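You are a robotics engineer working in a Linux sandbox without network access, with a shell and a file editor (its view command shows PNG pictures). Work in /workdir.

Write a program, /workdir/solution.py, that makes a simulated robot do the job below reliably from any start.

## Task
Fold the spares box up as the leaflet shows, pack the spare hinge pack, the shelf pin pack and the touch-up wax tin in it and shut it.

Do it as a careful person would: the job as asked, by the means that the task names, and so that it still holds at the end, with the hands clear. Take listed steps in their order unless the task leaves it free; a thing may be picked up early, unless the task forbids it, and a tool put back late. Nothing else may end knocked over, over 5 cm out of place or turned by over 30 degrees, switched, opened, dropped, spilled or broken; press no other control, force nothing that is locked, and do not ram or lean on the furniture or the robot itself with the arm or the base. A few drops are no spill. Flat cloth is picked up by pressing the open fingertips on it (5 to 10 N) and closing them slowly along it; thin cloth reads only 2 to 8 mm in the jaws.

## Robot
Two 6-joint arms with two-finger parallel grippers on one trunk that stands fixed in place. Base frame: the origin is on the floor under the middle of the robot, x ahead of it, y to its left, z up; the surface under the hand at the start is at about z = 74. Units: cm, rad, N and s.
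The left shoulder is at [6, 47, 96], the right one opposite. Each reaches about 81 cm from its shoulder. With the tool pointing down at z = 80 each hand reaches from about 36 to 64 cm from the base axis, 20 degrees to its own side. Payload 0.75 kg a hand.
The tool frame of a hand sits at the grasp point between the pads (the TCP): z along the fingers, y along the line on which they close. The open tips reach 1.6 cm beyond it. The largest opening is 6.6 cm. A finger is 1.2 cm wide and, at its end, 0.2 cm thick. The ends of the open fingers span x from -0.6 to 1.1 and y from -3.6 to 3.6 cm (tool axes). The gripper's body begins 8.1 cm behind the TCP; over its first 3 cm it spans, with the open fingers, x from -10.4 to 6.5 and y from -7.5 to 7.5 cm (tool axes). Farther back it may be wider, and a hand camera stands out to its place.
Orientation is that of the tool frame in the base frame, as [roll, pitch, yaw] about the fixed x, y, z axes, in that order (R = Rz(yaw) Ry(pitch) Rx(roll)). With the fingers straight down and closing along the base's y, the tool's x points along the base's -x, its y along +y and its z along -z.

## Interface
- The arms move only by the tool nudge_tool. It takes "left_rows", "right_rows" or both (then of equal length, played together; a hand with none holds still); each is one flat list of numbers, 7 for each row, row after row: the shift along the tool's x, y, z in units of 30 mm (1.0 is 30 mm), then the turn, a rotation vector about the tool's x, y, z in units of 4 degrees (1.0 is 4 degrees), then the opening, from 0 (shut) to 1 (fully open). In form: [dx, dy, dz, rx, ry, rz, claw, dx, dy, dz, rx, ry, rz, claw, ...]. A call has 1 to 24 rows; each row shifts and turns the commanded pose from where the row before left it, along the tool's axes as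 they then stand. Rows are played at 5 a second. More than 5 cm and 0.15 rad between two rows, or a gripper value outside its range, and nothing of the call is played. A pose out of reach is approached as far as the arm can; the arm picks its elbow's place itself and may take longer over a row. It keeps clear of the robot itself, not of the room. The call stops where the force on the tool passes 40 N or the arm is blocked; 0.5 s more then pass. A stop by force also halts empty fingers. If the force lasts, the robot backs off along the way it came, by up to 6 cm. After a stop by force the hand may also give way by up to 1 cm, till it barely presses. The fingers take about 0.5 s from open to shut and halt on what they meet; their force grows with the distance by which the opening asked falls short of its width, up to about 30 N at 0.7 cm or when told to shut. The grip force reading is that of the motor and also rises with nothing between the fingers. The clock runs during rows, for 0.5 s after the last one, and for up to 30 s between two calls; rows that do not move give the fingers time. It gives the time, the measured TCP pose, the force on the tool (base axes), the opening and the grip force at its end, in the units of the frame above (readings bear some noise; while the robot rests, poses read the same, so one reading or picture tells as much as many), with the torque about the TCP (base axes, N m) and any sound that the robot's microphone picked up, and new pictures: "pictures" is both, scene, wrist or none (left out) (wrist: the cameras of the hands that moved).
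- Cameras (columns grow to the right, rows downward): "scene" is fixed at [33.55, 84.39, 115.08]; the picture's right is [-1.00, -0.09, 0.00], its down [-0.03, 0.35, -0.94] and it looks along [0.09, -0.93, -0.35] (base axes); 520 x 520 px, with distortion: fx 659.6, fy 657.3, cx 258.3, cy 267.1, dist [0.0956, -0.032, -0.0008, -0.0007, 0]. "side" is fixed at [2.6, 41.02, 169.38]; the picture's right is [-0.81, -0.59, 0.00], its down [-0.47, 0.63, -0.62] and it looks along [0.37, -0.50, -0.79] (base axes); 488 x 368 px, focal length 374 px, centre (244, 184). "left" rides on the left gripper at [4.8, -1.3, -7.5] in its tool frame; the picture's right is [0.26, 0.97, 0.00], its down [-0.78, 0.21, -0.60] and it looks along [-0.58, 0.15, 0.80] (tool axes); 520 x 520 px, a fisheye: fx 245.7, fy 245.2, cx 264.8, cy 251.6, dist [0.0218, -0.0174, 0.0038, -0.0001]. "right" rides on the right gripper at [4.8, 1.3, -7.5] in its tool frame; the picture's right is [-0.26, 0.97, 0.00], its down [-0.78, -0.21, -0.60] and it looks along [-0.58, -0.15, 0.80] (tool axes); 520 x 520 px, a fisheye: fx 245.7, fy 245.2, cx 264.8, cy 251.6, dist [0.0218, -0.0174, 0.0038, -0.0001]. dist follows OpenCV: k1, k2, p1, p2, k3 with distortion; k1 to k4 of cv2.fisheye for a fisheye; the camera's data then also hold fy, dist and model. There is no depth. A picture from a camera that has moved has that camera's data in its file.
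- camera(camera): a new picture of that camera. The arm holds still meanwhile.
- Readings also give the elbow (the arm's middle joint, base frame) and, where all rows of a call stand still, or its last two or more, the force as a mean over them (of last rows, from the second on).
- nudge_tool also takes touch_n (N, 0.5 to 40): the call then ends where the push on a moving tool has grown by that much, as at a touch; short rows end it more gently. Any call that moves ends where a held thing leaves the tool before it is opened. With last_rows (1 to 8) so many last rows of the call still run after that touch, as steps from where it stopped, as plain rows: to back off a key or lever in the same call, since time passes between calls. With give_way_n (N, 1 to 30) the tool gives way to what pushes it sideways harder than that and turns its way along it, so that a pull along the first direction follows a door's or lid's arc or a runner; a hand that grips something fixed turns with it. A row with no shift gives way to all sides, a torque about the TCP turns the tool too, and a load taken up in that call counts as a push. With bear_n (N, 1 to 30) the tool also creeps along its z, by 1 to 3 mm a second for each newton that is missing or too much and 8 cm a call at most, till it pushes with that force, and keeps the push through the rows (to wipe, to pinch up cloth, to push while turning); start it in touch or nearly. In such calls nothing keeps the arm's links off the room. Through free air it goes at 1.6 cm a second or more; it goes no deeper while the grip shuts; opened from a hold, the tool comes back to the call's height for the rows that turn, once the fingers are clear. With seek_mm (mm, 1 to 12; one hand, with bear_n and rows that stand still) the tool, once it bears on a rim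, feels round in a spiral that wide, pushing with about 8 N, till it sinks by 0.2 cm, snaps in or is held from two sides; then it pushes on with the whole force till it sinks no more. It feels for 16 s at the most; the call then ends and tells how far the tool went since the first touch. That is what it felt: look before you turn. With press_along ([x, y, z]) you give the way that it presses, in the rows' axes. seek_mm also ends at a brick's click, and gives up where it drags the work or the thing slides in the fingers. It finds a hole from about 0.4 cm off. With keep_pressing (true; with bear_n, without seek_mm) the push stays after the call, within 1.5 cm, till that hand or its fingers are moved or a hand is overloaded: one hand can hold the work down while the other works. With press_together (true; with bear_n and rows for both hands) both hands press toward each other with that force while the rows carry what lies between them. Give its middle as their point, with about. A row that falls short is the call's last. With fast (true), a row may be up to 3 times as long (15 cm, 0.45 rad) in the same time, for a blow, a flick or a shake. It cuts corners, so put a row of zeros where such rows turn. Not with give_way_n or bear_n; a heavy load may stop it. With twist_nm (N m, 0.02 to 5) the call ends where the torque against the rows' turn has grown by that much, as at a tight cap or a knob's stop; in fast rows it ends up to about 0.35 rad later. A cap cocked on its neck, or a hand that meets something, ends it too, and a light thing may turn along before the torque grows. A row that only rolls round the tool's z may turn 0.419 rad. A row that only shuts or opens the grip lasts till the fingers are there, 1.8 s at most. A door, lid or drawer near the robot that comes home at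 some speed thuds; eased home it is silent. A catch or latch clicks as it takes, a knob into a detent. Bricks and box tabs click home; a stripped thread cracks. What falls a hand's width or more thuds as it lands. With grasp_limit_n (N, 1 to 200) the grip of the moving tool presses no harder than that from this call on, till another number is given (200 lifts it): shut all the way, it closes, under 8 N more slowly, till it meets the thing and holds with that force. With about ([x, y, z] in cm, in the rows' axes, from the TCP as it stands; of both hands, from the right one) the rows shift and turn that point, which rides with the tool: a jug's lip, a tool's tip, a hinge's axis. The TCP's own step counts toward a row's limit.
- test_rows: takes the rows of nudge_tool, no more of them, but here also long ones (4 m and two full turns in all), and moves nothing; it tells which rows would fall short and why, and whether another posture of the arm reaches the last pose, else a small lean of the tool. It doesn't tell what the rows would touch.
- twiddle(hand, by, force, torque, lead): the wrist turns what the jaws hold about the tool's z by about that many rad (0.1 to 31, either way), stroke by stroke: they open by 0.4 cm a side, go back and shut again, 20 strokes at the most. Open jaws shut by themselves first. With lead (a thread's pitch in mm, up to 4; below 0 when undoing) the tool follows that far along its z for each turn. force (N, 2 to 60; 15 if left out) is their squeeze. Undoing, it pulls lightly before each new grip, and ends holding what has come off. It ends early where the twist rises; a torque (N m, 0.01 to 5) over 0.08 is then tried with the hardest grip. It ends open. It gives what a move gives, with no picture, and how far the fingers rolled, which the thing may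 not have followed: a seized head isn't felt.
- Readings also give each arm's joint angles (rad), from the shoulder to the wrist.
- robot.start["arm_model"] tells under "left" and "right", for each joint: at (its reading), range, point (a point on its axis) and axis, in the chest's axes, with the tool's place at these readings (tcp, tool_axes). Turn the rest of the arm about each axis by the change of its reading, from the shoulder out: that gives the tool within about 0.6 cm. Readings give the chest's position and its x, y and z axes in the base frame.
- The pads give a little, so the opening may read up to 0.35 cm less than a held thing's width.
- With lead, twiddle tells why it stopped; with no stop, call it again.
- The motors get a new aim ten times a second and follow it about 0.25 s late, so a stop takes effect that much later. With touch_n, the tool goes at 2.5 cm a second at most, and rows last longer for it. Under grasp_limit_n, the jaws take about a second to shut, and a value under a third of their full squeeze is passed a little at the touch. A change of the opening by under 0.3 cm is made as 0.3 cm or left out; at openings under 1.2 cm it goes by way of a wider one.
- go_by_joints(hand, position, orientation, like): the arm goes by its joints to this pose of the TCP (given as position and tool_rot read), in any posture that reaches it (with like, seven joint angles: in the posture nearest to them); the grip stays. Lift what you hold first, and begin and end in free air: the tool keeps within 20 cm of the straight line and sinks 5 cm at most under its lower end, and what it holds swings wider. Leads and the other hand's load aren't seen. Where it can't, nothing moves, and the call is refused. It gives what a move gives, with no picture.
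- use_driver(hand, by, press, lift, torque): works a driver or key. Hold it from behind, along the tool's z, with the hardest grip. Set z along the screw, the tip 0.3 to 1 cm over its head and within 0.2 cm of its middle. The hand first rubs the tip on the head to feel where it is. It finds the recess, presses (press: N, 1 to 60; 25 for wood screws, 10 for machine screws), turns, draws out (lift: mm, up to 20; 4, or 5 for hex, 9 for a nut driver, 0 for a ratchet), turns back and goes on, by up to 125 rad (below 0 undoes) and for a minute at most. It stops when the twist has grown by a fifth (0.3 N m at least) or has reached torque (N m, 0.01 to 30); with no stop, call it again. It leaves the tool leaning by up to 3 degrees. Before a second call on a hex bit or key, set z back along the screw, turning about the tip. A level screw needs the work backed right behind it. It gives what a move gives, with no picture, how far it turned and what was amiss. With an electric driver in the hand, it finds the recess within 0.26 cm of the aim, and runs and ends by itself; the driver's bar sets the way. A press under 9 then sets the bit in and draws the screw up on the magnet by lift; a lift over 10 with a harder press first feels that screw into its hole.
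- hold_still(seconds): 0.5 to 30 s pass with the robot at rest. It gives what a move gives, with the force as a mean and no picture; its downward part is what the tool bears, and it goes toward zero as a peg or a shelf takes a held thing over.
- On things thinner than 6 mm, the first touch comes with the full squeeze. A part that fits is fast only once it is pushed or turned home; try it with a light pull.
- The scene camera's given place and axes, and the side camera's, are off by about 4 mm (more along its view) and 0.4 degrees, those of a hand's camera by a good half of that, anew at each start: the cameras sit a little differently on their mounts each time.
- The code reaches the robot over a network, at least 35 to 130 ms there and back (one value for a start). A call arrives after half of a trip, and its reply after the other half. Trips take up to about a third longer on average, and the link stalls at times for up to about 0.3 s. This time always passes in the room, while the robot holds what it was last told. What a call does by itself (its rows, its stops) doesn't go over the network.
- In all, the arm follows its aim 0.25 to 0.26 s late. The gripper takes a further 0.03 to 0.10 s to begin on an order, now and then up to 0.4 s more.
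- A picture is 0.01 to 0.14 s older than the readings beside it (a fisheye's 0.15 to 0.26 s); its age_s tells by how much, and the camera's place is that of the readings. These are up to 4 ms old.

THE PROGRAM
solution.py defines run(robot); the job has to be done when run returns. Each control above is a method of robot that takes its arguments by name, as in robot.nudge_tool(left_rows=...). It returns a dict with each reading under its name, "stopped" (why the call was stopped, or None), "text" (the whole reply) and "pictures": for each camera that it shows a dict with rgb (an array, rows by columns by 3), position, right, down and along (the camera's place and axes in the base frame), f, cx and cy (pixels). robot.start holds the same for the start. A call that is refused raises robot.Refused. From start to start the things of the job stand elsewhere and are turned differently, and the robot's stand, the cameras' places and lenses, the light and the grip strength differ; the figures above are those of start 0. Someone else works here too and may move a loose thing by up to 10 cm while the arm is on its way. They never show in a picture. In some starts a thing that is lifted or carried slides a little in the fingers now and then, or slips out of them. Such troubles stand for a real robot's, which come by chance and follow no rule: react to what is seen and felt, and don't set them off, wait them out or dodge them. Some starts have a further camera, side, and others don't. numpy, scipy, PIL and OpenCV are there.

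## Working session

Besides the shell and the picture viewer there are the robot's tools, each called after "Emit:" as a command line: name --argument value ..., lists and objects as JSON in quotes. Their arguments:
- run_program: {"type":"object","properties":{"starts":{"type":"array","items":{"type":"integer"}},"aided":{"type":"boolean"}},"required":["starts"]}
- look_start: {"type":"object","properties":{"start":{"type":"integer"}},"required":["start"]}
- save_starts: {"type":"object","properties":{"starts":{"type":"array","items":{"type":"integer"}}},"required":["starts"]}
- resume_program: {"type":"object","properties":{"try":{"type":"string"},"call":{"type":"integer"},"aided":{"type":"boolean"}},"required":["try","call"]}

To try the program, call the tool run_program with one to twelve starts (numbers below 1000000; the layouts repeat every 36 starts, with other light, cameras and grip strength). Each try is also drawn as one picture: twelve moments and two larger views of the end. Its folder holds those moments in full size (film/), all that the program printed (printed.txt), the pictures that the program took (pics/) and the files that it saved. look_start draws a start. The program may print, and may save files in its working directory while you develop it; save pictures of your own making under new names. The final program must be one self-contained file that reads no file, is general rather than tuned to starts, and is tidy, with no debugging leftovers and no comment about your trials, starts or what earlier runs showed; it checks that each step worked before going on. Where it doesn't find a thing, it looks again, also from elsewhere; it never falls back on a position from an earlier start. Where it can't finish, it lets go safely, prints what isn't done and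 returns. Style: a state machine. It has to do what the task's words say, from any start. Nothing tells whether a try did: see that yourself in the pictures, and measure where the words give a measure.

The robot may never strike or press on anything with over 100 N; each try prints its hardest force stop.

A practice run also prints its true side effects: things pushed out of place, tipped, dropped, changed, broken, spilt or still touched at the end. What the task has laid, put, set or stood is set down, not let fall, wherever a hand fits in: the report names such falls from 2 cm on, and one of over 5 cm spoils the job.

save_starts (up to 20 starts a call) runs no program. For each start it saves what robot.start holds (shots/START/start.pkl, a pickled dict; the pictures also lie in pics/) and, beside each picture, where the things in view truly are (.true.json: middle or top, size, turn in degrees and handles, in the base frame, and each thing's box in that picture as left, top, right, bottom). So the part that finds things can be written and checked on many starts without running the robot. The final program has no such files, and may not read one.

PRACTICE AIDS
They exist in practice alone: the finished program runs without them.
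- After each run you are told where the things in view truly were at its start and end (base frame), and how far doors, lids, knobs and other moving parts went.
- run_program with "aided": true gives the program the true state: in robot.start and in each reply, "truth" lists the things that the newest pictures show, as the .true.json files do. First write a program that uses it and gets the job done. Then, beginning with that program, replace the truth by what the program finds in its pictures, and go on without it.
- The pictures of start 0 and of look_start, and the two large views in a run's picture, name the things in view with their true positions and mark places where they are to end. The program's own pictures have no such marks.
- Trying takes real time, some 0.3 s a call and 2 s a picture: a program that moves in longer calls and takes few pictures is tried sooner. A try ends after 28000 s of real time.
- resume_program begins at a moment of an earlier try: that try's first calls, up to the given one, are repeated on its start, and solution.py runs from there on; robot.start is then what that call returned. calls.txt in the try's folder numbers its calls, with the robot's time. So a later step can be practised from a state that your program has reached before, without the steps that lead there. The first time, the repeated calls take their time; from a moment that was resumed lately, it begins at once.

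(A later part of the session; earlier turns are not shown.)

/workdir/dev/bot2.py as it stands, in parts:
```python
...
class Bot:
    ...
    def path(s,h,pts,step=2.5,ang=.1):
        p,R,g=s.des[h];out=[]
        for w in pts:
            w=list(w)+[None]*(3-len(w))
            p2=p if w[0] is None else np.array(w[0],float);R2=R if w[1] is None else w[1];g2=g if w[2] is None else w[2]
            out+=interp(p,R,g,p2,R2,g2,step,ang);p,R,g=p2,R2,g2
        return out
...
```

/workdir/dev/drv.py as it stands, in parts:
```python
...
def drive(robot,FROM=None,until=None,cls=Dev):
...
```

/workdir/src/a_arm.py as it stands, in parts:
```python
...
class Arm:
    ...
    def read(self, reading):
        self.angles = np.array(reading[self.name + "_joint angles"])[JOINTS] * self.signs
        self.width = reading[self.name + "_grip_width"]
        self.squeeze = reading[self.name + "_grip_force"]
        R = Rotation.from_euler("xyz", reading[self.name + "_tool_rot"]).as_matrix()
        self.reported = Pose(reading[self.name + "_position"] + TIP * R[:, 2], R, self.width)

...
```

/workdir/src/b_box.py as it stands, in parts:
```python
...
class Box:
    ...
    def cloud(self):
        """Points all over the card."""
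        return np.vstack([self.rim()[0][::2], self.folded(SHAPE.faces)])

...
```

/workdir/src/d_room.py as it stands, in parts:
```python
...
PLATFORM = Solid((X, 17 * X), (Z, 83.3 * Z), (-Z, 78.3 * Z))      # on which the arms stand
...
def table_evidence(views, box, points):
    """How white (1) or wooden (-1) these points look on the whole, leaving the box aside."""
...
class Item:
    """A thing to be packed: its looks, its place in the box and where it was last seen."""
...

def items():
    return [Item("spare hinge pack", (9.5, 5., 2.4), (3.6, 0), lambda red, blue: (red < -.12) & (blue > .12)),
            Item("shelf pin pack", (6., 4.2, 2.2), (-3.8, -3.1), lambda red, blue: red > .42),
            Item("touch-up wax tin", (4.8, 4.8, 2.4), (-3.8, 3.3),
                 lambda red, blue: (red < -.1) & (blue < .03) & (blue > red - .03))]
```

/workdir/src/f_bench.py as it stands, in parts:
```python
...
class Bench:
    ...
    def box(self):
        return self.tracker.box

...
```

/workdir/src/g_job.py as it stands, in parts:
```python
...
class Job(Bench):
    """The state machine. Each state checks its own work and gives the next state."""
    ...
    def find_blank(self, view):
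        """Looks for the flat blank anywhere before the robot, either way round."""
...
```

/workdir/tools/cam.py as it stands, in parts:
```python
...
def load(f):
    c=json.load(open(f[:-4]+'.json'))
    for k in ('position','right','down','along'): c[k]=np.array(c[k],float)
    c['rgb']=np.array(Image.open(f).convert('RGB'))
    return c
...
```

```bash
cd /workdir; cat src/f_bench.py
```

```text
# ---------------------------------------------------------------------------------- the bench

EYE = np.array([4.8, 0, -9.1])      # about where a hand's camera is, in tool axes from the tips
REACH = 59.                         # from shoulder to wrist, with the elbow still well bent
HOME = np.array([38., -4, 0])       # where the box is within easy reach of both hands
NOTHING = np.zeros((0, 3))
WALL_GRIPS = {"front wall": (0, -8.33, ((-1, 0), (1, 0))),
              "near side": (-9.65, 0, ((0, 1), (0, -1))), "far side": (9.65, 0, ((0, 1), (0, -1)))}


class Act:
    """A move with the hand that is to make it."""

    def __init__(self, move, hand, *details):
        self.move, self.hand, self.details = move, hand, details

    def poses(self, box):
        ghost = Ghost()
        self.move(box, ghost, *self.details)
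        return ghost.poses


Plan = namedtuple("Plan", "cost carrier in_the_way")


def peering(eye, target, camera):
    """The open hand with its camera at `eye`, pointing at the target."""
    R = axes(np.subtract(target, eye), camera)
    return Pose(eye - R @ EYE, R, OPEN)


class Bench:
    """What is on the table, and how to get about, look at things and find room to work."""

    def __init__(self, robot):
        self.rig = Rig(robot)
        self.tracker = Tracker(self.rig.hands)
        self.items = items()
        self.solids, self.edge, self.wood = [PLATFORM], None, None
        self.views = {}         # each hand's newest picture
        self.holders = set()    # the hands that are holding the box
        self.packed = set()

    @property
    def box(self):
        return self.tracker.box

    @property
    def loose(self):
        return [item for item in self.items if item.centre is not None and item not in self.packed]

    def hand(self, end):
        """The hand on the side of the front wall (-1) or of the lid (1)."""
        return self.rig.hands[end * self.tracker.flip < 0]

    def other(self, hand):
        return self.rig.hands[hand is self.rig.hands[0]]

    # ------------------------------------------------------------------ getting about

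    def relief(self, without=None):
        """A function that gives the height of the highest thing near each of some points."""
        points = np.vstack([self.box.cloud()] + [item.points() for item in self.items
                                                 if item.centre is not None and item is not without])
        heights = np.full((200, 200), TABLE, np.float32)

        def cells(at):
            return tuple(np.clip(np.rint(at[:, :2] + (50, 100)), 0, 199).astype(int).T)

        np.maximum.at(heights, cells(points), points[:, 2])
        heights = cv2.dilate(heights, cv2.getStructuringElement(cv2.MORPH_ELLIPSE, (7, 7)))
        return lambda at: heights[cells(at)]

    def clearance(self, hand, points):
        """By how much these points of a hand keep off the furniture and the other hand."""
        other = self.other(hand)
        elbow, wrist = other.forward(other.angles + other.offset)[2][2:4]
        body = np.vstack([hand_points([other.pose]), np.linspace(elbow, wrist, 10)])
        return min(cKDTree(body).query(points)[0].min() - 3,
                   *(solid.gap(points)[0] - .8 for solid in self.solids))

    def route(self, hand, goal, item=None, cargo=NOTHING):
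        """A path through free air to above the goal, as low as the things on the table allow."""
        start, relief = hand.aim, self.relief(item)
        ways = [[start, goal]]
        for x, z in ((34, 0), (28, 0), (34, 90), (28, 98)):
            stops = [pose._replace(p=np.array([x, pose.p[1], max(z, start.p[2], goal.p[2])]))
                     for pose in (start, goal)]
            ways += [[start, stops[0], stops[1], goal],
                     [start, stops[0], stops[0]._replace(R=goal.R), goal],
                     [start, stops[1]._replace(R=start.R), stops[1], goal]]
        best = -.7, None
        for stops in ways:
            try:
                path = [start] + [pose for a, b in zip(stops, stops[1:]) for pose in hand.sweep(a, b)]
            except Fault:
                continue
            clouds = [np.vstack([hand_points([pose]), pose.p + cargo @ pose.R.T]) for pose in path]
            heights = maximum_filter1d([pose.p[2] + (relief(cloud) + 1.2 - cloud[:, 2]).max()
                                        for pose, cloud in zip(path, clouds)], 3)
            rises = [max(0, height - pose.p[2]) * Z for height, pose in zip(heights, path)]
            path = [pose._replace(p=pose.p + rise) for pose, rise in zip(path, rises)]
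            if all(hand.inverse(pose) is not None for pose in path):
                clear = self.clearance(hand, np.vstack([c + r for c, r in zip(clouds, rises)][1:]))
                best = max(best, (clear, path), key=lambda way: way[0])
                if clear > 0:
                    break
        if best[1] is None:
            raise Fault(f"no free way for the {hand.name} hand to {np.round(goal.p)}")
        return best[1]

    def travel(self, hand, goal):
        if strides(hand.aim, goal, .3, 1) > 1 or hand.aim.w != goal.w:
            hand.play(self.route(hand, goal) + [goal], rest=0)

    def park(self, hand):
        if hand not in self.holders:
            side = np.sign(hand.shoulder[1])
            self.travel(hand, Pose(np.array([30, 40 * side, 96]), axes(-Z, -X), OPEN))

    # ------------------------------------------------------------------ looking

    def picture(self, hand):
        hand.play([hand.aim], rest=2)
        picture = self.rig.robot.camera(camera=hand.name)["pictures"][hand.name]
        self.views[hand] = View(hand, picture, hand in self.views and self.views[hand].tones)
        return self.views[hand]

    def vantages(self, hand, target, distance, tilts):
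        """Poses in free air from which the hand's camera sees the target, each with its joints' way there."""
        box, relief, now = self.box, self.relief(), hand.angles + hand.offset
        for tilt in tilts:
            for bearing in range(0, 360, 60) if tilt else [0]:
                eye = target + distance * box.way(sin(tilt) * sin(bearing), sin(tilt) * cos(bearing), cos(tilt))
                for camera in ((-1, 0), (0, 1), (0, -1), (1, 0)):
                    pose = peering(eye, target, box.way(*camera))
                    q, points = hand.inverse(pose), hand_points([pose])
                    if (q is not None and q[4] > .4 and abs(q[5]) < 2.6 and self.clearance(hand, points) > 1
                            and (points[:, 2] - relief(points)).min() > 1.5):
                        yield pose, np.abs(q - now).sum()

    def tour(self, hand, ranked, count):
        """Takes pictures from the first few of these poses that differ well from each other."""
        been = []
        for pose in ranked:
            if len(been) < count and all(strides(pose, old, 8, 50) > 1 for old in been):
                try:
                    path = self.route(hand, pose)
                except Fault:
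                    continue
                been.append(pose)
                hand.play(path + [pose], rest=0)
                yield self.picture(hand)

    def knows(self, names):
        return all(self.tracker.doubt(name) < 3 for name in names)

    def look(self, hand, *names, here=True):
        """Finds the box's place and the angles of these creases; from elsewhere if need be."""
        if here and self.tracker.see(self.picture(hand)) and self.knows(names):
            return
        box = self.box
        rim = box.rim()[0][np.isin(SHAPE.panel, [0, *map(NAMES.index, names)])]
        target = (2 * rim[-len(rim) // 3:].mean(0) + box.origin) / 3 if names else box.at(0, 0, 3)
        for hand in [hand] + [self.other(hand)] * (not self.holders):
            self.park(self.other(hand))
            for distance in (23, 33):
                options = [(self.tracker.worth(self.views[hand].imagined(pose), names) - .5 * way, pose)
                           for pose, way in self.vantages(hand, target, distance, (0, 20, 40))]
                options.sort(key=lambda option: -option[0])
                for view in self.tour(hand, [pose for _, pose in options], 2):
                    if self.tracker.see(view, 13) and self.knows(names):
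                        return
        raise Fault("can't make out the " + (" and the ".join(names) or "box"))

    def perform(self, act):
        """Goes to where a move begins, makes sure of the box's place from there, and makes it."""
        self.park(self.other(act.hand))
        self.travel(act.hand, act.poses(self.box)[0])
        if not self.tracker.see(self.picture(act.hand)):
            self.look(act.hand, here=False)
        if self.slack([act], self.box)[0] < -1:
            raise Fault("the box has been moved")
        self.travel(act.hand, act.poses(self.box)[0])
        box = self.box
        self.tracker.loosen(.25 if self.holders else .5, {})
        act.move(box, act.hand, *act.details)

    @contextmanager
    def holding(self, act):
        """One hand holds the box down meanwhile."""
        self.perform(act)
        self.holders.add(act.hand)
        yield
        let_go(act.hand)
        self.holders.remove(act.hand)

    # ------------------------------------------------------------------ finding room

    def traces(self, acts, box, stops=()):
        """The points that the box and the hands pass, and those of them that need the table."""
        hands = [hand_points(poses[::max(1, len(poses) // 14)] + poses[-1:])
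                 for poses in (act.poses(box) for act in acts)]
        hands = np.vstack(hands + [NOTHING])
        feet = [place.at(u, v) for place in (box, *stops) for u in (-7, 7) for v in (-8, 14)]
        return (np.vstack([hands, *(place.cloud()[::2] for place in (box, *stops))]),
                np.vstack([hands[hands[:, 2] < TABLE + .7], feet]))

    def slack(self, acts, box, shifts=np.zeros((1, 3)), stops=()):
        """For each shift of the box, how many cm of room and reach these acts have to spare."""
        points, low = self.traces(acts, box, stops)
        spare = [solid.gap(points, shifts) - 1.1 for solid in self.solids] + [self.edge.gap(low, shifts) - 1]
        for act in acts:
            hand = act.hand
            wrists = np.array([pose.p - hand.hand * pose.R[:, 2] for pose in act.poses(box)]) - hand.shoulder
            spare.append(REACH - np.linalg.norm(wrists + shifts[:, None], axis=2).max(1))
        return np.min(spare, 0)

    def feasible(self, acts, box):
        """Whether the joints' ranges allow these acts."""
        angles = [act.hand.inverse(pose) for act in acts for pose in act.poses(box)[::3]]
        return all(q is not None and q[4] > .2 for q in angles)

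    def in_the_way(self, acts, box, stops=()):
        points = self.traces(acts, box, stops)[0]
        return {item for item in self.loose if item.solid().gap(points)[0] < 1.2}

    def carriers(self, place):
        """The acts that might take the box to a place."""
        box = self.box
        walls = [name for name in WALL_GRIPS if 75 < box[name] < 105]
        if "front wall" in walls:
            walls = ["front wall"]
        for lean in (0, 20):
            for end in (-1, 1):
                for u, v, cameras in map(WALL_GRIPS.get, walls):
                    for camera in cameras:
                        yield Act(slide, self.hand(end), place, u, v, camera, lean)
        if not walls:
            for v, lean in ((6, 12), (6, 28), (0, 20), (12, 20), (-6, 20), (18, 20)):
                for end in (-1, 1):
                    yield Act(drag, self.hand(end), place, end, v, lean)

    def plan(self, acts):
        """The cheapest way to get room for these acts: where to take the box and what to put aside."""
        box = self.box
        best = Plan(np.inf, None, set())
        spare = self.slack(acts, box)[0]
        if spare > -.8 and self.feasible(acts, box):
            blocking = self.in_the_way(acts, box)
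            best = Plan(8 * len(blocking) + 40 * max(0, -spare), None, blocking)
            if best.cost == 0:
                return best
        turnable = any(75 < box[name] < 105 for name in WALL_GRIPS)
        shifts = np.array([(x, y, 0) for x in np.arange(27, 52, .75) for y in np.arange(-28, 22, 2.)])
        options = []
        for yaw in np.arange(-36, 37, 4.) if turnable else box.place[2:]:
            turned = box.moved([0, 0, yaw])
            places, spare = shifts + (0, 0, yaw), self.slack(acts, turned, shifts)
            points = self.traces(acts, turned)[0]
            costs = (2 + 4 * np.maximum(0, 1.5 - spare) + 40 * np.maximum(0, -spare)
                     + sum(8 * (item.solid().gap(points, shifts) < 2) for item in self.loose)
                     + .1 * np.linalg.norm((places - box.place) * (1, 1, .3), axis=1)
                     + .15 * np.linalg.norm((places - HOME * (1, box.flip, 1)) * (1, 1, .5), axis=1))
            options += [(cost, place) for cost, place, fits in zip(costs, places, spare > -.8) if fits]
        for cost, place in sorted(options, key=lambda option: option[0])[:120:2]:
            if cost < best.cost and self.feasible(acts, box.moved(place)):
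                stops = waypoints(box, place)[::-3]
                carrier = next((act for act in self.carriers(place)
                                if self.slack([act], box, stops=stops)[0] > min(0, self.slack([], box)[0]) - .4
                                and self.feasible([act], box)), None)
                if carrier:
                    there = self.in_the_way(acts, box.moved(place))
                    underway = self.in_the_way([carrier], box, stops)
                    best = min(best, Plan(cost + 8 * len(underway - there), carrier, there | underway),
                               key=lambda plan: plan.cost)
        return best

    def arrange(self, *acts):
        """Puts the box where these acts can be done, and anything that is in the way aside."""
        for _ in range(6):
            plan = self.plan(acts)
            if plan.cost == np.inf:
                raise Fault("no room to work")
            for item in plan.in_the_way:
                self.put_aside(item)
            if not plan.carrier:
                return
            self.perform(plan.carrier)
            self.tracker.mean[PLACE] = plan.carrier.details[0]
            self.tracker.forget(PLACE, [2, 2, 6])
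            self.look(plan.carrier.hand)
        raise Fault("the box won't go where there is room")

    # ------------------------------------------------------------------ the loose things

    def sweep_table(self, hand):
        """Pictures of the table from high up: the middle, the back, the front and the hand's own end."""
        side = np.sign(hand.shoulder[1])
        self.park(self.other(hand))
        for eye, target in (((33, 8, 114), (39, 0)), ((35, 12, 114), (58, 0)), ((33, 14, 112), (24, 4)),
                            ((34, 38, 114), (37, 42)), ((38, 38, 114), (62, 38))):
            self.travel(hand, peering(np.array(eye) * (1, side, 1), (target[0], target[1] * side, TABLE), -X))
            yield self.picture(hand)

    def sight(self, item, view):
        """Whether the picture shows the item well enough to grasp it."""
        self.tracker.place_camera(view)
        item.error = np.inf
        item.spot(view)
        return item.error < .22

    def locate(self, item):
        """Finds an item: where it was last seen, else all over the table."""
        for _ in range(3):
            if item.centre is not None:
                hand = self.nearest(item)
                self.park(self.other(hand))
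                for distance in (24, 34):
                    options = sorted(self.vantages(hand, item.centre, distance, (0, 20, 38)),
                                     key=lambda option: option[1] + 5 * option[0].R[2, 2])
                    before = item.centre
                    if any(self.sight(item, view) for view in self.tour(hand, [pose for pose, _ in options], 2)):
                        return
                if item.error < np.inf and np.linalg.norm(item.centre - before) > 3:
                    continue
            item.error = np.inf
            for hand in self.rig.hands:
                for view in self.sweep_table(hand):
                    item.spot(view)
        raise Fault("can't find the " + item.name)

    def nearest(self, item):
        return min(self.rig.hands, key=lambda hand: np.linalg.norm(hand.shoulder - item.centre))

    def grasps(self, item, hand):
        """The poses in which the hand can take the item across its width, the most upright first."""
        others = [other.solid() for other in self.loose if other is not item]
        card = cKDTree(self.box.cloud()[self.box.cloud()[:, 2] > TABLE + .8].reshape(-1, 3))
        out = unit((item.centre - hand.shoulder) * (1, 1, 0))
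        for lean in range(0, 41, 8):
            found = []
            for yaw in item.yaw + np.arange(0, 360, 30 if item.round else 180):
                along, across, _ = spin(Z, yaw).T
                fingers = (along * np.sign(along @ out) * sin(lean) + across * (across @ out) * sin(lean / 4)
                           - Z * cos(lean))
                height = max(.6, item.lying[2] - 2.2) + .6 * sin(lean)
                pose = Pose(item.centre + height * Z, axes(fingers, along), OPEN)
                points, q = hand_points([pose]), hand.inverse(pose)
                if (q is not None and abs(q[5]) < 2.8 and self.clearance(hand, points) > 0
                        and np.linalg.norm(pose.p - hand.hand * pose.R[:, 2] - hand.shoulder) < REACH + .5):
                    room = min(card.query(points)[0].min() - .5, *(s.gap(points)[0] for s in others), 1)
                    found.append((abs(q[5]) - 4 * room, pose))
            if found:
                return [pose for _, pose in sorted(found, key=lambda option: option[0])]
        raise Fault("can't reach the " + item.name)

    def pick(self, item, hand):
        """Takes hold of an item, after a last look from right above it."""
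        self.park(self.other(hand))
        for _ in range(4):
            aimed = self.grasps(item, hand)[0]
            self.travel(hand, aimed._replace(p=aimed.p - 9 * aimed.R[:, 2]))
            before = item.centre
            if not self.sight(item, self.picture(hand)) and (
                    item.error == np.inf or np.linalg.norm(item.centre - before) > 1):
                self.locate(item)
            elif item.error >= .22:
                item.centre = before
                break
            elif np.linalg.norm(item.centre - before) < 1.5:
                break
        else:
            raise Fault(f"the {item.name} won't keep still")
        grasp = min(self.grasps(item, hand), key=lambda pose: strides(pose, aimed, 1, 1))
        hand.go(grasp._replace(p=grasp.p - (item.lying[2] + 1) * grasp.R[:, 2]))
        hand.settle(grasp.R[:, :2].T, .2)
        hand.go(grasp, step=.8)
        hand.grip(0, rest=4, grasp_limit_n=20)
        hand.relax()
        if not -.8 < hand.width - item.lying[1] < .5:
            raise Fault("missed the " + item.name)

    def carry(self, item, hand, goal):
        """Carries the held item low over the table and sets it down with the hand at `goal`."""
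        start, width = hand.aim, hand.width
        cargo = (item.points() - start.p) @ start.R
        path = self.route(hand, goal, item, cargo)
        try:
            hand.play(path + glide(path[-1], [goal._replace(p=goal.p + Z)], 1.2), rest=1, carrying=True)
            hand.settle((X, Y), .2)
            hand.go(goal, step=.3, carrying=True)
        finally:
            shift = goal.R @ start.R.T
            item.centre = (hand.pose.p + shift @ (item.centre - start.p)) * (1, 1, 0) + TABLE * Z
            item.yaw += np.degrees(turn_of(shift)[2])
        if hand.width < width - 1:
            raise Fault("lost the " + item.name)
        hand.grip(min(OPEN, width + 1), rest=3)
        hand.relax()
        hand.shift(-8 * goal.R[:, 2], step=1.2, rest=0)

    def put_aside(self, item):
        """Sets an item down on bare table, out of the way of the box and within easy reach."""
        self.locate(item)
        hand = self.nearest(item)
        self.pick(item, hand)
        start = hand.aim
        taken = cKDTree(np.vstack([self.box.cloud(), *(o.points() for o in self.loose if o is not item)]))
        ring = np.array([(7 * cos(a), 7 * sin(a), 0) for a in range(0, 360, 30)])
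        spots = [np.array([x, y * np.sign(hand.shoulder[1]), TABLE])
                 for x in range(30, 56, 3) for y in range(24, 60, 3)]
        spots = [spot for spot in spots if self.wood(spot + ring).mean() > .85 and taken.query(spot)[0] > 9.5
                 and all(solid.gap(spot + ring + 6 * Z)[0] > 3 for solid in self.solids)]
        spots.sort(key=lambda spot: .15 * np.linalg.norm(spot - item.centre) - min(abs(spot[1]), 50))
        along = unit(start.R[:, 0] * (1, 1, 0))
        level = axes(start.R[:, 2] - np.cross(Z, along) * (np.cross(Z, along) @ start.R[:, 2]), along)
        for spot in spots:
            goal = Pose(spot + (start.p - item.centre), level, 0)
            if hand.inverse(goal) is not None and self.clearance(hand, hand_points([goal])) > 0:
                return self.carry(item, hand, goal)
        raise Fault("nowhere to put the " + item.name)
```

```bash
cd /workdir; cat src/g_job.py dev/base.py dev/drv.py dev/show.py dev/dry.py; ls tools
```

```text
# ---------------------------------------------------------------------------------- the job

SIDES = ["far side", "near side"]
EARS = ["far front ear", "near front ear", "far back ear", "near back ear"]
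WINGS = ["far wing", "near wing"]


def reach_berth(box, hand, u, v, camera):
    """Where the hand sets an item down in the box."""
    hand.go(box.hand(u, v, 9, camera, 0, 6), box.hand(u, v, .9, camera, 0, 6))


class Job(Bench):
    """The state machine. Each state checks its own work and gives the next state."""

    def __init__(self, robot):
        super().__init__(robot)
        self.state = self.survey

    # ------------------------------------------------------------------ taking stock

    def find_blank(self, view):
        """Looks for the flat blank anywhere before the robot, either way round."""
        trials = []
        for flip in (1, -1):
            trial = copy.copy(self.tracker)
            trial.flip, trial.mean = flip, self.tracker.mean.copy()
            trial.mean[PLACE] = 40, -5 * flip, 0
            trial.forget(JITTER, [.06] * 3 + [.002] * 3)
            trial.mean = trial.search(view, 26, 48)
            trials.append((trial.fit(view, trial.mean.copy(), (25, 20, 14, 9, 6, 4)), flip))
        fit, flip = max(trials, key=lambda trial: trial[0].quality)
        if fit.quality > .65:
            self.tracker.flip = flip
            self.tracker.adopt_fit(view, fit)
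        return fit.quality > .65

    def map_room(self, views):
        """Finds the table, the leaflet and the items in the pictures from high up."""
        for view in views:
            self.tracker.place_camera(view)
        box = self.box
        self.edge = find_table_edge(views, box)
        self.wood = lambda points: table_evidence(views, box, points) < 0
        self.solids = [PLATFORM, find_leaflet([views[1], views[6]], box)]
        if self.solids[1] is None:
            raise Fault("can't find the leaflet")
        for item in self.items:
            item.error = np.inf
            for view in views:
                item.spot(view)

    def calibrate(self, end):
        """Learns a hand's errors from pictures of the blank in several postures, and from a touch."""
        hand, box = self.hand(end), self.box
        self.park(self.other(hand))
        options = [pose for v in (6 + 14 * end, 6 + 2 * end)
                   for pose, _ in self.vantages(hand, box.at(0, v), 19, (0, 40))]
        joints, chosen = np.array([hand.solve(pose) for pose in options]), [0]
        while len(chosen) < 5:
            chosen.append(np.linalg.norm(joints[:, None] - joints[chosen], axis=2).min(1).argmax())
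        for view in self.tour(hand, [options[k] for k in sorted(chosen, key=lambda k: joints[k, 5])], 5):
            self.tracker.see(view, 13)
        spot = self.box.hand(0, 6 + 17 * end, 6, (0, end))
        self.travel(hand, spot)
        hand.go(raised(spot, 1.4), rest=0)
        hand.go(raised(spot, -.6), step=.3, rest=2)
        self.tracker.touch(hand, TABLE + CARD)
        hand.go(spot, rest=0)

    def survey(self):
        views, found = [], False
        for hand in self.rig.hands:
            for view in self.sweep_table(hand):
                views.append(view)
                found = self.tracker.see(view, 13) or True if found else self.find_blank(view)
        if not found:
            raise Fault("can't find the blank")
        self.map_room(views)
        for end in (1, -1):
            self.calibrate(end)
        self.map_room(views)
        for item in self.items:
            if item.centre is None:
                self.locate(item)
        return self.sides

    # ------------------------------------------------------------------ folding

    def prise_up(self, act):
        """Prises a flat panel up till it stays high enough for a finger to get under it."""
        name = act.details[0]
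        for _ in range(8):
            if self.box[name] > 23:
                return
            self.perform(act)
            self.tracker.expect(name, self.box[name] + 12, 10)
            self.look(act.hand, name)
        raise Fault(f"the {name} won't come off the table")

    def fold_to(self, name, least, aim, top, act_for, jostled=()):
        """Overfolds a panel, further each time, till it comes to rest at `least` degrees or more."""
        for _ in range(4):
            act = act_for(top)
            self.perform(act)
            self.tracker.expect(name, aim - 4, 13)
            for other, angle, doubt in jostled:
                self.tracker.expect(other, angle, doubt)
            self.look(act.hand, name)
            if self.box[name] >= least:
                return
            top = min(top + min(aim - self.box[name], 10), 168)
        raise Fault(f"the {name} won't stay up")

    def side_acts(self, name, top=152):
        return (Act(prise, self.hand(-1), name, (0, -1), 4), Act(press, self.hand(1), 1, 4, 25),
                Act(fold_over, self.hand(-1), name, (0, 1), -4, 12, top, 20))

    def sides(self):
        while todo := [name for name in SIDES if self.box[name] < 82]:
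            name = min(todo, key=lambda side: self.plan(self.side_acts(side)).cost)
            lift, hold, push = self.side_acts(name)
            self.arrange(*[lift] * (self.box[name] <= 23), hold, push)
            self.prise_up(lift)
            self.arrange(hold, push)
            ears = [(ear, -30, 12) for ear in EARS if PANELS[ear].parent == name]
            with self.holding(hold):
                self.fold_to(name, 82, 92, 150, lambda top: self.side_acts(name, top)[2], ears)
        return self.crease_inner_wall

    def crease_inner_wall(self):
        """Gives the inner wall its first crease while the ears still leave room for the hand."""
        if self.box["inner wall"] <= 23:
            act = Act(prise, self.hand(-1), "inner wall", (-1, 0))
            self.arrange(act)
            self.prise_up(act)
        return self.ears

    def ears(self):
        for name in EARS:
            u, end = np.sign(PANELS[name].crease[:2]).astype(int)
            side, hand = PANELS[name].parent, self.hand(end)
            if self.tracker.doubt(name) > 4:
                self.look(hand, name, here=False)
            if self.box[name] < 70:
                def sweep(top):
                    return Act(sweep_ear, hand, name, 21 if u > 0 else 12, top)

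                hold = Act(clamp, self.other(hand), -end, u, *((6, 25) if end < 0 else (-1.5, 15)))
                self.arrange(hold, sweep(150))
                with self.holding(hold):
                    self.tracker.expect(side, 90, 2)
                    self.tracker.loosen(0, {ear: 6 for ear in EARS if PANELS[ear].parent == side})
                    self.look(hand, name, here=False)
                    self.fold_to(name, 70, 85, 150, sweep)
                self.tracker.loosen(.3, {side: 3})
        return self.front_wall

    def front_wall(self):
        hand, creases = self.hand(-1), ("front wall", "wall top", "inner wall")
        hold = Act(press, self.hand(1), 1, 3.5, 35)
        scoop, crack, roll = (Act(move, hand) for move in (scoop_wall, break_wall_top, roll_wall_over))

        def work(act, angles, doubts):
            self.perform(act)
            for expectation in zip(creases, angles, doubts):
                self.tracker.expect(*expectation)

        self.arrange(hold, scoop, roll)
        with self.holding(hold):
            if self.box["front wall"] < 15:
                work(scoop, (37, 4, 33), (8, 3, 4))
                self.look(hand, "front wall")
            if self.box["front wall"] < 60:
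                if self.box["wall top"] < 35:
                    work(crack, (22, 56, 25), (8, 12, 4))
                    self.look(hand, "front wall")
                self.rig.clicks = 0
                work(roll, (90, 80, 100), (4, 2, 2))
            for ear in EARS[:2]:
                self.tracker.expect(ear, 90, 1)
            for height, lean in ((2, 10), (1.2, 12), (3, 14), (2, -8), (2, 16)):
                if self.rig.clicks >= 2:
                    break
                self.perform(Act(lock_wall, hand, height, lean))
        self.look(hand, "front wall")
        if self.rig.clicks < 1 or abs(self.box["front wall"] - 90) > 8:
            raise Fault("the tabs haven't gone into their slots")
        return self.crease_lid

    def lid_lift(self, name):
        return Act(prise, self.hand(1), name, (-1, 0) if name == "flap" else (0, 1))

    def crease_lid(self):
        """Gives the wings and the flap their first creases while the lid lies flat."""
        for name in WINGS + ["flap"]:
            if self.box[name] <= 23:
                self.arrange(self.lid_lift(name))
                self.prise_up(self.lid_lift(name))
        return self.back_wall

    def back_wall(self):
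        hand = self.hand(1)
        hold, up, down = Act(press, self.hand(-1), -1, -2, 25), Act(raise_back_wall, hand), Act(lay_lid_back, hand)
        self.arrange(hold, up)
        with self.holding(hold):
            if lid_section(self.box)[2] < 8:
                self.perform(up)
                self.tracker.expect("back wall", 32, 6)
                self.tracker.expect("lid", 9, 5)
                self.look(hand, "back wall", here=False)
            if lid_section(self.box)[2] < 15:
                raise Fault("the back wall hasn't come up")
            self.perform(down)
            self.tracker.expect("back wall", 1, 3)
            self.tracker.expect("lid", 2, 3)
            self.look(hand, "lid", here=False)
        return self.lid_flaps

    def lid_flaps(self):
        hand, hold = self.hand(1), Act(press, self.hand(-1), -1, 16.2, 30)
        for name, camera, lean, dwell, least, aim, first in (
                *((wing, (0, -1), 12, 15, 84, 91, 150) for wing in WINGS), ("flap", (-1, 0), 0, 0, 58, 68, 134)):
            def push(top):
                return Act(fold_over, hand, name, camera, 0, lean, top, dwell)

            if self.box[name] < least:
                self.arrange(hold, push(first))
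                with self.holding(hold):
                    self.tracker.expect("back wall", 0, 1)
                    self.tracker.expect("lid", 0, 1)
                    self.fold_to(name, least, aim, first, push)
                self.tracker.loosen(.2, {"back wall": 2, "lid": 2})
        return self.pack

    # ------------------------------------------------------------------ packing and shutting

    def pack(self):
        for item in self.items:
            if item in self.packed:
                continue
            self.locate(item)
            hand = self.nearest(item)
            if self.grasps(item, hand)[0].R[2, 2] > -.999:
                self.put_aside(item)
                self.locate(item)
            end = -1 if hand is self.hand(-1) else 1
            berth = Act(reach_berth, hand, *item.berth, (0, end))
            self.arrange(berth)
            self.look(hand, here=False)
            self.pick(item, hand)
            goal = berth.poses(self.box)[-1]
            self.carry(item, hand, goal._replace(p=hand.aim.p[2] * Z + goal.p * (1, 1, 0) + CARD * Z, w=0))
            if not self.sight(item, self.picture(hand)):
                self.locate(item)
            if (np.abs(self.box.local(item.points())) > (9.4, 8.3, 5.2)).any():
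                raise Fault(f"the {item.name} isn't in the box")
            self.packed.add(item)
        return self.shut

    def lid_gap(self):
        return 180 - self.box["back wall"] - self.box["lid"]

    def shut(self):
        front, back = self.hand(-1), self.hand(1)
        brace = Act(press, front, -1, -8.75, 42, 12, 0, 5.5)
        lift, over = Act(lift_lid, back, 50), Act(bring_lid_over, back, 45)
        self.arrange(brace, lift, over, Act(tuck_reach, front))
        self.perform(brace)
        self.holders.add(front)
        for _ in range(3):
            if lid_section(self.box)[2] < 7.5:
                self.perform(lift)
                self.tracker.expect("back wall", 8, 6)
                self.tracker.expect("lid", 8, 6)
                self.look(back, "lid", here=False)
        self.perform(over)
        self.holders = {back}
        front.bear(0 * Z)
        front.go(*(self.box.hand(0, v, z, (0, 1), 42) for v, z in ((-9.5, 7), (-15, 9))), step=1.)
        for name in EARS[2:]:
            self.tracker.expect(name, 90, 1)
        return self.tuck

    def tuck(self):
        """With the lid nearly down, pushes the flap inside the front wall and presses the lid home."""
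        front, back = self.hand(-1), self.hand(1)
        box, asked, short = self.box, 45, 0
        for _ in range(3):
            back.play([astride_fold(box, g) for g in span(asked, 24 - short, 3)], rest=3)
            asked = 24 - short
            self.tracker.expect("back wall", 90, 2)
            self.tracker.expect("lid", 66, 7)
            self.look(front, "lid", "flap", here=False)
            if abs(self.lid_gap() - 24) < 3:
                break
            short += self.lid_gap() - 24
        box, gap, flap = self.box, self.lid_gap(), self.box["flap"]
        short = gap - asked
        self.travel(front, raised(box.hand(0, -17, 0, (0, 1), 45), 11))
        front.go(on_flap(box, gap, flap - 22, 2.8), step=1.)
        front.load = box.way(0, 3)
        front.play([on_flap(box, gap, angle, 2.8) for angle in span(flap - 22, 108, 7)], rest=2)
        gaps = span(gap, 11, 1.6)
        self.rig.play({back: [astride_fold(box, g - short) for g in gaps],
                       front: [on_flap(box, g, 110, np.interp(g, (11, gap), (1.6, 2.8))) for g in gaps]}, rest=2)
        front.relax()
        front.shift(box.way(0, -7, 2.5), step=.8)
        back.play([astride_fold(box, g - short) for g in span(11, -2, 2)])
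        back.wait(15)
        back.shift(box.way(0, .8, 1), step=.5, rest=0)
        back.shift(9 * Z, step=1., rest=0)
        self.holders.clear()
        self.tracker.expect("flap", 88, 3)
        return self.check

    def check(self):
        self.tracker.expect("back wall", 88, 4)
        self.tracker.expect("lid", 88, 10)
        self.tracker.loosen(.5, {})
        self.hand(1).wait(10)
        self.look(self.hand(-1), "lid", here=False)
        if self.lid_gap() > 4:
            raise Fault("the lid hasn't stayed shut")
        for hand in self.rig.hands:
            self.park(hand)
"dev hooks: loads src/*.py into one namespace, adds truth, logging and resume"
import sys,glob,pickle,copy,os,time,traceback
sys.path[:0]=['/workdir/tools','/workdir/dev']
for _f in sorted(glob.glob('/workdir/src/[a-z]_*.py')): exec(compile(open(_f).read(),_f,'exec'))
np.set_printoptions(precision=2,suppress=True,linewidth=200)
def true_name(n,flip=1):
    a,b=('left','right')[::flip]
    return n.replace('near',a).replace('far',b).replace('wing','lid wing').replace('flap','lid flap')
def short(n): return {'inner wall':'in','wall top':'top','lid':'lid','flap':'flap'}.get(n) or ''.join(w[0] for w in n.split())
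"dev driver: runs the job with truth printed beside the estimates"
from base import *
import base
class Spy:
    def __init__(s,robot): s.robot=robot;s.start=robot.start;s.Refused=robot.Refused;s.n=0;s.pics=0;s.T={};s.log=[];s.note(robot.start);s.time=robot.start['time_s']
    def note(s,r):
        s.fresh=set()
        for t in r.get('truth') or []: n=t['name'].replace('spares box ','');s.T[n]=t;s.fresh.add(n)
    def __getattr__(s,name):
        f=getattr(s.robot,name)
        def call(**kw):
            r=f(**kw);s.n+=1;s.note(r);s.time=r.get('time_s',s.time)
            s.log.append(dict(kind=name,time=s.time,T=dict(s.T),r={k:v for k,v in r.items() if k not in('pictures','truth')}));return r
        return call
class Dev(Job):
    quiet=False
    def say(s,*a):
        if not s.quiet:print(f'#{s.rig.robot.n}',*a)
    def versus(s,names=None):
        spy=s.rig.robot;box=s.box;out=[]
        for n in CREASES:
            t=spy.T.get(true_name(n,box.flip));e=box[n]
            if t is None: 
                if n in (names or ()):out.append(f'{short(n)}={e:.0f}')
            elif n in (names or ()) or (names is None and abs(t['now'])>1.5) or (abs(e-t['now'])>8 and true_name(n,box.flip) in spy.fresh and s.tracker.doubt(n)<4):
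                out.append(f"{short(n)}={e:.0f}/{t['now']:.0f}"+('' if true_name(n,box.flip) in spy.fresh else '?'))
        t=spy.T.get('spares box')
        return ' '.join(out)+' @%.1f,%.1f,%.0f'%tuple(box.place)+(' e%.1f,%.1f,%.0f'%(box.place[0]-t['centre'][0],box.place[1]-t['centre'][1],(box.place[2]-t['yaw']+90)%180-90) if t else '')
    def look(s,hand,*names,**k):
        n=s.npics
        try: Job.look(s,hand,*names,**k)
        finally: s.say('  look',hand.name[0],f'{s.npics-n}p q{s.tracker.quality:.2f}',s.versus(names))
    npics=0
    def picture(s,hand):
        s.npics+=1;v=Job.picture(s,hand);spy=s.rig.robot
        spy.log[-1]['pic']=dict(hand=hand.name,joints=hand.angles,width=hand.width,mean=s.tracker.mean.copy(),spread=s.tracker.spread.copy(),flip=s.tracker.flip,tones=v.tones);return v
    def perform(s,act):
        s.say(act.move.__name__,act.hand.name[0],*[np.round(d,1) if not isinstance(d,str) else d for d in act.details[:1 if act.move in(prise,slide,drag) else 0]]);Job.perform(s,act)
    def put_aside(s,item): s.say('aside',item.name);Job.put_aside(s,item)
    def sight(s,item,view):
        r=Job.sight(s,item,view);t=s.rig.robot.T.get(item.name)
        s.say('  sight',item.name.split()[-2],'%.2f'%item.error,*([item.centre[:2]-t['centre'][:2],round((item.yaw-t['yaw']+90)%180-90)] if t and item.centre is not None else []),'' if item.lying==item.size else item.lying);return r
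    def snapshot(s):
        spy=s.rig.robot;d=dict(s.__dict__);d['state']=s.state.__name__;s.rig.robot=None
        pickle.dump(d,open(f'snap_{spy.n:04d}_{d["state"]}.pkl','wb'));s.rig.robot=spy
def drive(robot,FROM=None,until=None,cls=Dev):
    spy=Spy(robot)
    if robot.start['time_s']>0:
        j=cls.__new__(cls);f=glob.glob(f'/workdir/runs/{FROM[0]}*/snap_{FROM[1]:04d}_*.pkl')[0];j.__dict__.update(pickle.load(open(f,'rb')));j.rig.robot=spy;j.state=getattr(j,j.state);spy.n=FROM[1]
    else: j=cls(spy)
    try:
        while j.state and j.state.__name__!=until:
            name=j.state.__name__;t=time.time();print(f'== {name} #{spy.n} t={spy.time:.0f}',j.versus() if j.edge else '')
            if j.edge:j.snapshot()
            j.step()
        if j.state:j.snapshot()
        print('END',j.versus(),spy.n,j.npics)
    except Exception: print(traceback.format_exc()[-900:])
    finally: pickle.dump(spy.log,open('log.pkl','wb'))
    return j
from base import *
from PIL import Image,ImageDraw
def overlay(view,box,rgb,k=1.5,feat=False):
    im=np.array(rgb) if not feat else np.dstack([np.clip(view.card*200,0,255).astype(np.uint8)]*3)
    im[view.blind>0]=im[view.blind>0]//2+np.array([0,0,60],np.uint8)
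    im=Image.fromarray(im).resize((int(520*k),)*2,Image.LANCZOS);d=ImageDraw.Draw(im)
    e=visible_edges(view,box);f,c=match_edges(view,e,2.)
    for p,a,b in zip(e.pixels,f,c):
        x,y=(p+.5)*k-.5;d.ellipse([x-1,y-1,x+1,y+1],fill=(0,255,0) if b>.5 and abs(a)<1.5 else (255,0,0))
    return im.crop((0,0,int(520*k),int(440*k)))
TRUE={n:n.replace('near','left').replace('far','right').replace('wing','lid wing').replace('flap','lid flap') for n in CREASES}
"dry run of solution.job from a logged moment with a robot that tracks perfectly: python3 dev/dry.py RUN call"
import sys;sys.path[:0]=['/workdir','/workdir/dev']
import solution,base,pickle,glob,numpy as np
class Fake:
    Refused=RuntimeError
    def __init__(s,e): s.start=dict(e['r']);s.r=dict(e['r']);s.n=0;s.rows=0
    def reply(s):
        r=dict(s.r,stopped=None,text='',pictures={'left':None,'right':None,'scene':None});return r
    def nudge_tool(s,**k):
        s.n+=1
        for h in('left','right'):
            if h+'_rows' in k:
                R=np.reshape(k[h+'_rows'],(-1,7));s.rows+=len(R)
                if (np.linalg.norm(R[:,:3],axis=1)*3>5).any() or (np.linalg.norm(R[:,3:6],axis=1)*4>8.59).any(): print('ROW TOO LONG',h,s.n,np.linalg.norm(R[:,3:6],axis=1).max()*4)
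        return s.reply()
    def __getattr__(s,n): return lambda **k:s.reply()
L=base.logof(solution.FROM[0]);e=[e for e in L[:solution.FROM[1]] if e['kind']!='camera'][-1]
base.Arm.pose=property(lambda a:a.aim);base.Spy.save=lambda s:None;base.Spy.snap=lambda s:None
solution.Job.truth=lambda s:None
f=Fake(e);solution.run(f);print('\ncalls',f.n,'rows',f.rows)
__pycache__
cam.py
ident.py
lay.py
lg.py
mont.py
t1.py
t2.py
t3.py
t4.py
t5.py
truth.py
```

```bash
cd /workdir; ls runs | tail -5; ls runs/052*; ls runs/053* | head -20; ls shots/35; python3 - <<'E'
import json,glob
f=glob.glob('/workdir/shots/35/pics/*scene*.true.json') or glob.glob('/workdir/shots/35/**/*.true.json',recursive=True)
print(f)
d=json.load(open(f[0]))
for t in (d if isinstance(d,list) else d['things']): print(str(t)[:260])
E
```

```text
051_start35
052_start35
053_start12
053_start25
053_start32
calls.txt
film
film.png
log.pkl
pics
printed.txt
solution.py
runs/053_start12:
calls.txt
film
film.png
log.pkl
pics
printed.txt
solution.py

runs/053_start25:
calls.txt
film
film.png
log.pkl
pics
printed.txt
solution.py

runs/053_start32:
calls.txt
pics
start.pkl
['/workdir/shots/35/pics/000_scene.true.json']
{'name': 'spares box', 'centre': [37.0, -6.8, 74.1], 'size': [19.3, 17.3, 0.3], 'yaw': -10.0, 'tilt': 0, 'foot_top_z': [74.0, 74.3], 'box': [174, 280, 313, 347]}
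{'name': 'spare hinge pack', 'centre': [43.9, -41.1, 75.2], 'size': [9.5, 5.0, 2.4], 'yaw': -14.0, 'tilt': 0, 'foot_top_z': [74.0, 76.4], 'box': [354, 400, 451, 455]}
{'name': 'spares box inside', 'top': [37.1, -6.7, 74.3], 'size': [16.6, 13.6], 'yaw': -10.0}
{'name': 'shelf pin pack', 'centre': [34.0, -39.6, 75.1], 'size': [6.0, 4.2, 2.2], 'yaw': -86.0, 'tilt': 0, 'foot_top_z': [74.0, 76.2], 'box': [288, 412, 349, 472]}
{'name': 'touch-up wax tin', 'centre': [58.3, 32.4, 75.2], 'size': [4.8, 4.8, 2.4], 'yaw': 144.0, 'tilt': 0, 'foot_top_z': [74.0, 76.4], 'box': [255, 201, 276, 219]}
{'name': 'spares box back wall', 'centre': [39.1, 4.3, 74.1], 'moves': 'turns', 'axis': [0.98, -0.18, 0.0], 'pivot': [38.6, 1.7, 74.1], 'now': -0.0, 'shut_open': [90.0, 0.0], 'box': [172, 268, 284, 291]}
{'name': 'spares box left back ear', 'centre': [27.0, 6.5, 74.1], 'handles': [[28.4, 8.5, 74.1]], 'moves': 'turns', 'axis': [0.98, -0.18, 0.0], 'pivot': [26.4, 3.6, 74.1], 'now': 0.0, 'shut_open': [90.0, 0.0], 'box': [143, 277, 173, 295]}
{'name': 'spares box left side', 'centre': [24.9, -4.6, 74.1], 'moves': 'turns', 'axis': [0.18, 0.98, 0.0], 'pivot': [27.5, -5.1, 74.1], 'now': 0.0, 'shut_open': [90.0, 0.0], 'box': [142, 292, 184, 350]}
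{'name': 'spares box lid', 'centre': [41.0, 14.9, 74.1], 'moves': 'turns', 'axis': [0.98, -0.18, 0.0], 'pivot': [39.6, 6.9, 74.1], 'now': 0.0, 'shut_open': [90.0, 0.0], 'box': [167, 235, 275, 278]}
{'name': 'spares box left lid wing', 'centre': [30.0, 17.3, 74.1], 'handles': [[28.6, 18.8, 74.1]], 'moves': 'turns', 'axis': [0.18, 0.98, 0.0], 'pivot': [32.0, 16.6, 74.1], 'now': 0.0, 'shut_open': [90.0, 0.0], 'box': [146, 244, 175, 277]}
{'name': 'spares box right back ear', 'centre': [51.2, 2.0, 74.1], 'handles': [[51.2, 4.3, 74.1]], 'moves': 'turns', 'axis': [0.98, -0.18, 0.0], 'pivot': [50.7, -0.9, 74.1], 'now': 0.0, 'shut_open': [90.0, 0.0], 'box': [279, 265, 313, 281]}
{'name': 'spares box right side', 'centre': [49.1, -9.0, 74.1], 'moves': 'turns', 'axis': [-0.18, -0.98, 0.0], 'pivot': [46.5, -8.6, 74.1], 'now': 0.0, 'shut_open': [90.0, 0.0], 'box': [285, 278, 346, 330]}
{'name': 'spares box right lid wing', 'centre': [52.2, 13.2, 74.1], 'handles': [[54.0, 14.2, 74.1]], 'moves': 'turns', 'axis': [-0.18, -0.98, 0.0], 'pivot': [50.1, 13.3, 74.1], 'now': 0.0, 'shut_open': [90.0, 0.0], 'box': [257, 236, 291, 267]}
{'name': 'spares box front wall', 'centre': [35.0, -18.0, 74.1], 'moves': 'turns', 'axis': [-0.98, 0.18, 0.0], 'pivot': [35.5, -15.3, 74.1], 'now': -0.0, 'shut_open': [90.0, 0.0], 'box': [183, 330, 325, 368]}
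{'name': 'spares box left front ear', 'centre': [22.9, -15.7, 74.1], 'handles': [[23.5, -18.1, 74.1]], 'moves': 'turns', 'axis': [-0.98, 0.18, 0.0], 'pivot': [23.4, -12.8, 74.1], 'now': -0.0, 'shut_open': [90.0, 0.0], 'box': [148, 344, 186, 373]}
{'name': 'spares box inner wall', 'centre': [33.9, -23.8, 74.1], 'handles': [[33.6, -25.6, 74.1]], 'moves': 'turns', 'axis': [-0.98, 0.18, 0.0], 'pivot': [34.4, -21.2, 74.1], 'now': -0.0, 'shut_open': [90.0, 0.0], 'box': [191, 351, 333, 392]}
```

```bash
cd /workdir; python3 - <<'E'
import re
def sub(f,a,b,n=1):
    s=open(f).read(); assert a in s,(f,a); open(f,'w').write(s.replace(a,b) if n==0 else s.replace(a,b,n))
sub('src/d_room.py','''def items():
    return [Item("spare hinge pack", (9.5, 5., 2.4), (3.6, 0), lambda red, blue: (red < -.12) & (blue > .12)),
            Item("shelf pin pack", (6., 4.2, 2.2), (-3.8, -3.1), lambda red, blue: red > .42),
            Item("touch-up wax tin", (4.8, 4.8, 2.4), (-3.8, 3.3),
                 lambda red, blue: (red < -.1) & (blue < .03) & (blue > red - .03))]''','''def is_blue(red, blue):
    return (red < -.12) & (blue > .12)


def is_red(red, blue):
    return red > .42


def is_green(red, blue):
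    return (red < -.1) & (blue < .03) & (blue > red - .03)


def items():
    return [Item("spare hinge pack", (9.5, 5., 2.4), (3.6, 0), is_blue),
            Item("shelf pin pack", (6., 4.2, 2.2), (-3.8, -3.1), is_red),
            Item("touch-up wax tin", (4.8, 4.8, 2.4), (-3.8, 3.3), is_green)]''')
sub('src/g_job.py','''        self.wood = lambda points: table_evidence(views, box, points) < 0
''','''        grid = np.array([(x, y, TABLE) for x in range(15, 70) for y in range(-70, 71)])
        self.bare = cKDTree(grid[table_evidence(views, box, grid) < 0])
''')
sub('src/f_bench.py','self.solids, self.edge, self.wood = [PLATFORM], None, None','self.solids, self.edge, self.bare = [PLATFORM], None, None')
sub('src/f_bench.py','self.wood(spot + ring).mean() > .85','(self.bare.query(spot + ring)[0] < 1).mean() > .85')
sub('src/f_bench.py','''        card = cKDTree(self.box.cloud()[self.box.cloud()[:, 2] > TABLE + .8].reshape(-1, 3))
''','''        card = cKDTree(self.box.cloud())
''')
sub('src/g_job.py','''                found = self.tracker.see(view, 13) or True if found else self.find_blank(view)
''','''                if found:
                    self.tracker.see(view, 13)
                else:
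                    found = self.find_blank(view)
''')
s=open('src/g_job.py').read()
s+='''
    # ------------------------------------------------------------------ running

    def step(self):
        self.state = self.state()


def run(robot):
    job = Job(robot)
    while job.state:
        job.step()
'''
open('src/g_job.py','w').write(s)
sub('dev/drv.py','''        pickle.dump(d,open''','''        d['views']={h:copy.copy(v) for h,v in s.views.items()}
        for v in d['views'].values(): v.colour=v.card=None
        pickle.dump(d,open''')
E
cat > solution.py <<'E'
import sys;sys.path[:0]=['/workdir/dev']
from drv import *
def run(robot):
    j=drive(robot,until='sides')
    T=j.rig.robot.T
    print('edge',j.edge.normals,j.edge.offsets); print('leaf',j.solids[1].normals[3],j.solids[1].offsets[[3]]-20,[ (t['name'],t.get('centre'),t.get('yaw')) for t in T.values() if 'leaf' in t['name']])
    for it in j.items: t=T.get(it.name);print(it.name,'%.2f'%it.error,it.centre[:2]-t['centre'][:2],round((it.yaw-t['yaw']+90)%180-90),it.lying)
E
python3 -c "
import sys;sys.path[:0]=['/workdir/dev']
import drv;print('ok')"; cat tools/lay.py | head -30; cat tools/mont.py
```

```text
ok
import sys;sys.path[:0]=['/workdir/tools','/workdir/dev']
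from truth import *
from cam import *
from mont import mont
from PIL import Image,ImageDraw
import vis0
ims=[];S=list(map(int,sys.argv[1:]))
for s in S:
    T=truth(s);c=load(f'/workdir/shots/{s}/pics/000_side.png') if 0 else None
    import glob
    c=load(sorted(glob.glob(f'/workdir/shots/{s}/pics/*side.png'))[0])
    k=2.4
    im=Image.fromarray(plane(c,[80,55,74],[0,-1,0],[-1,0,0],110,75,k));d=ImageDraw.Draw(im)
    px=lambda x,y:((55-y)*k,(80-x)*k)
    d.line([px(17,55),px(17,-55)],fill=(255,0,0))
    P=[(37+u,-3+v) for u,v in vis0.HALF]+[(37-u,-3+v) for u,v in vis0.HALF[::-1]]
    d.line([px(*p) for p in P],fill=(0,255,255))
    ims.append(im)
mont(ims,'/workdir/v/m.png',6,None,labels=[str(s) for s in S])
import sys
from PIL import Image, ImageDraw
def mont(files,out,cols=3,size=None,labels=None):
    ims=[Image.open(f).convert('RGB') if isinstance(f,str) else f for f in files]
    if size: ims=[i.resize((size,int(size*i.height/i.width)),Image.LANCZOS) for i in ims]
    w=max(i.width for i in ims);h=max(i.height for i in ims)
    rows=(len(ims)+cols-1)//cols
    M=Image.new('RGB',(w*cols,h*rows))
    for k,i in enumerate(ims):
        i=i.copy()
        l=labels[k] if labels else (files[k] if isinstance(files[k],str) else '')
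        ImageDraw.Draw(i).text((2,2),l[-45:],fill=(255,255,0))
        M.paste(i,((k%cols)*w,(k//cols)*h))
    M.save(out)
if __name__=='__main__':
    mont(sys.argv[4:],sys.argv[1],int(sys.argv[2]),int(sys.argv[3]) or None)
```

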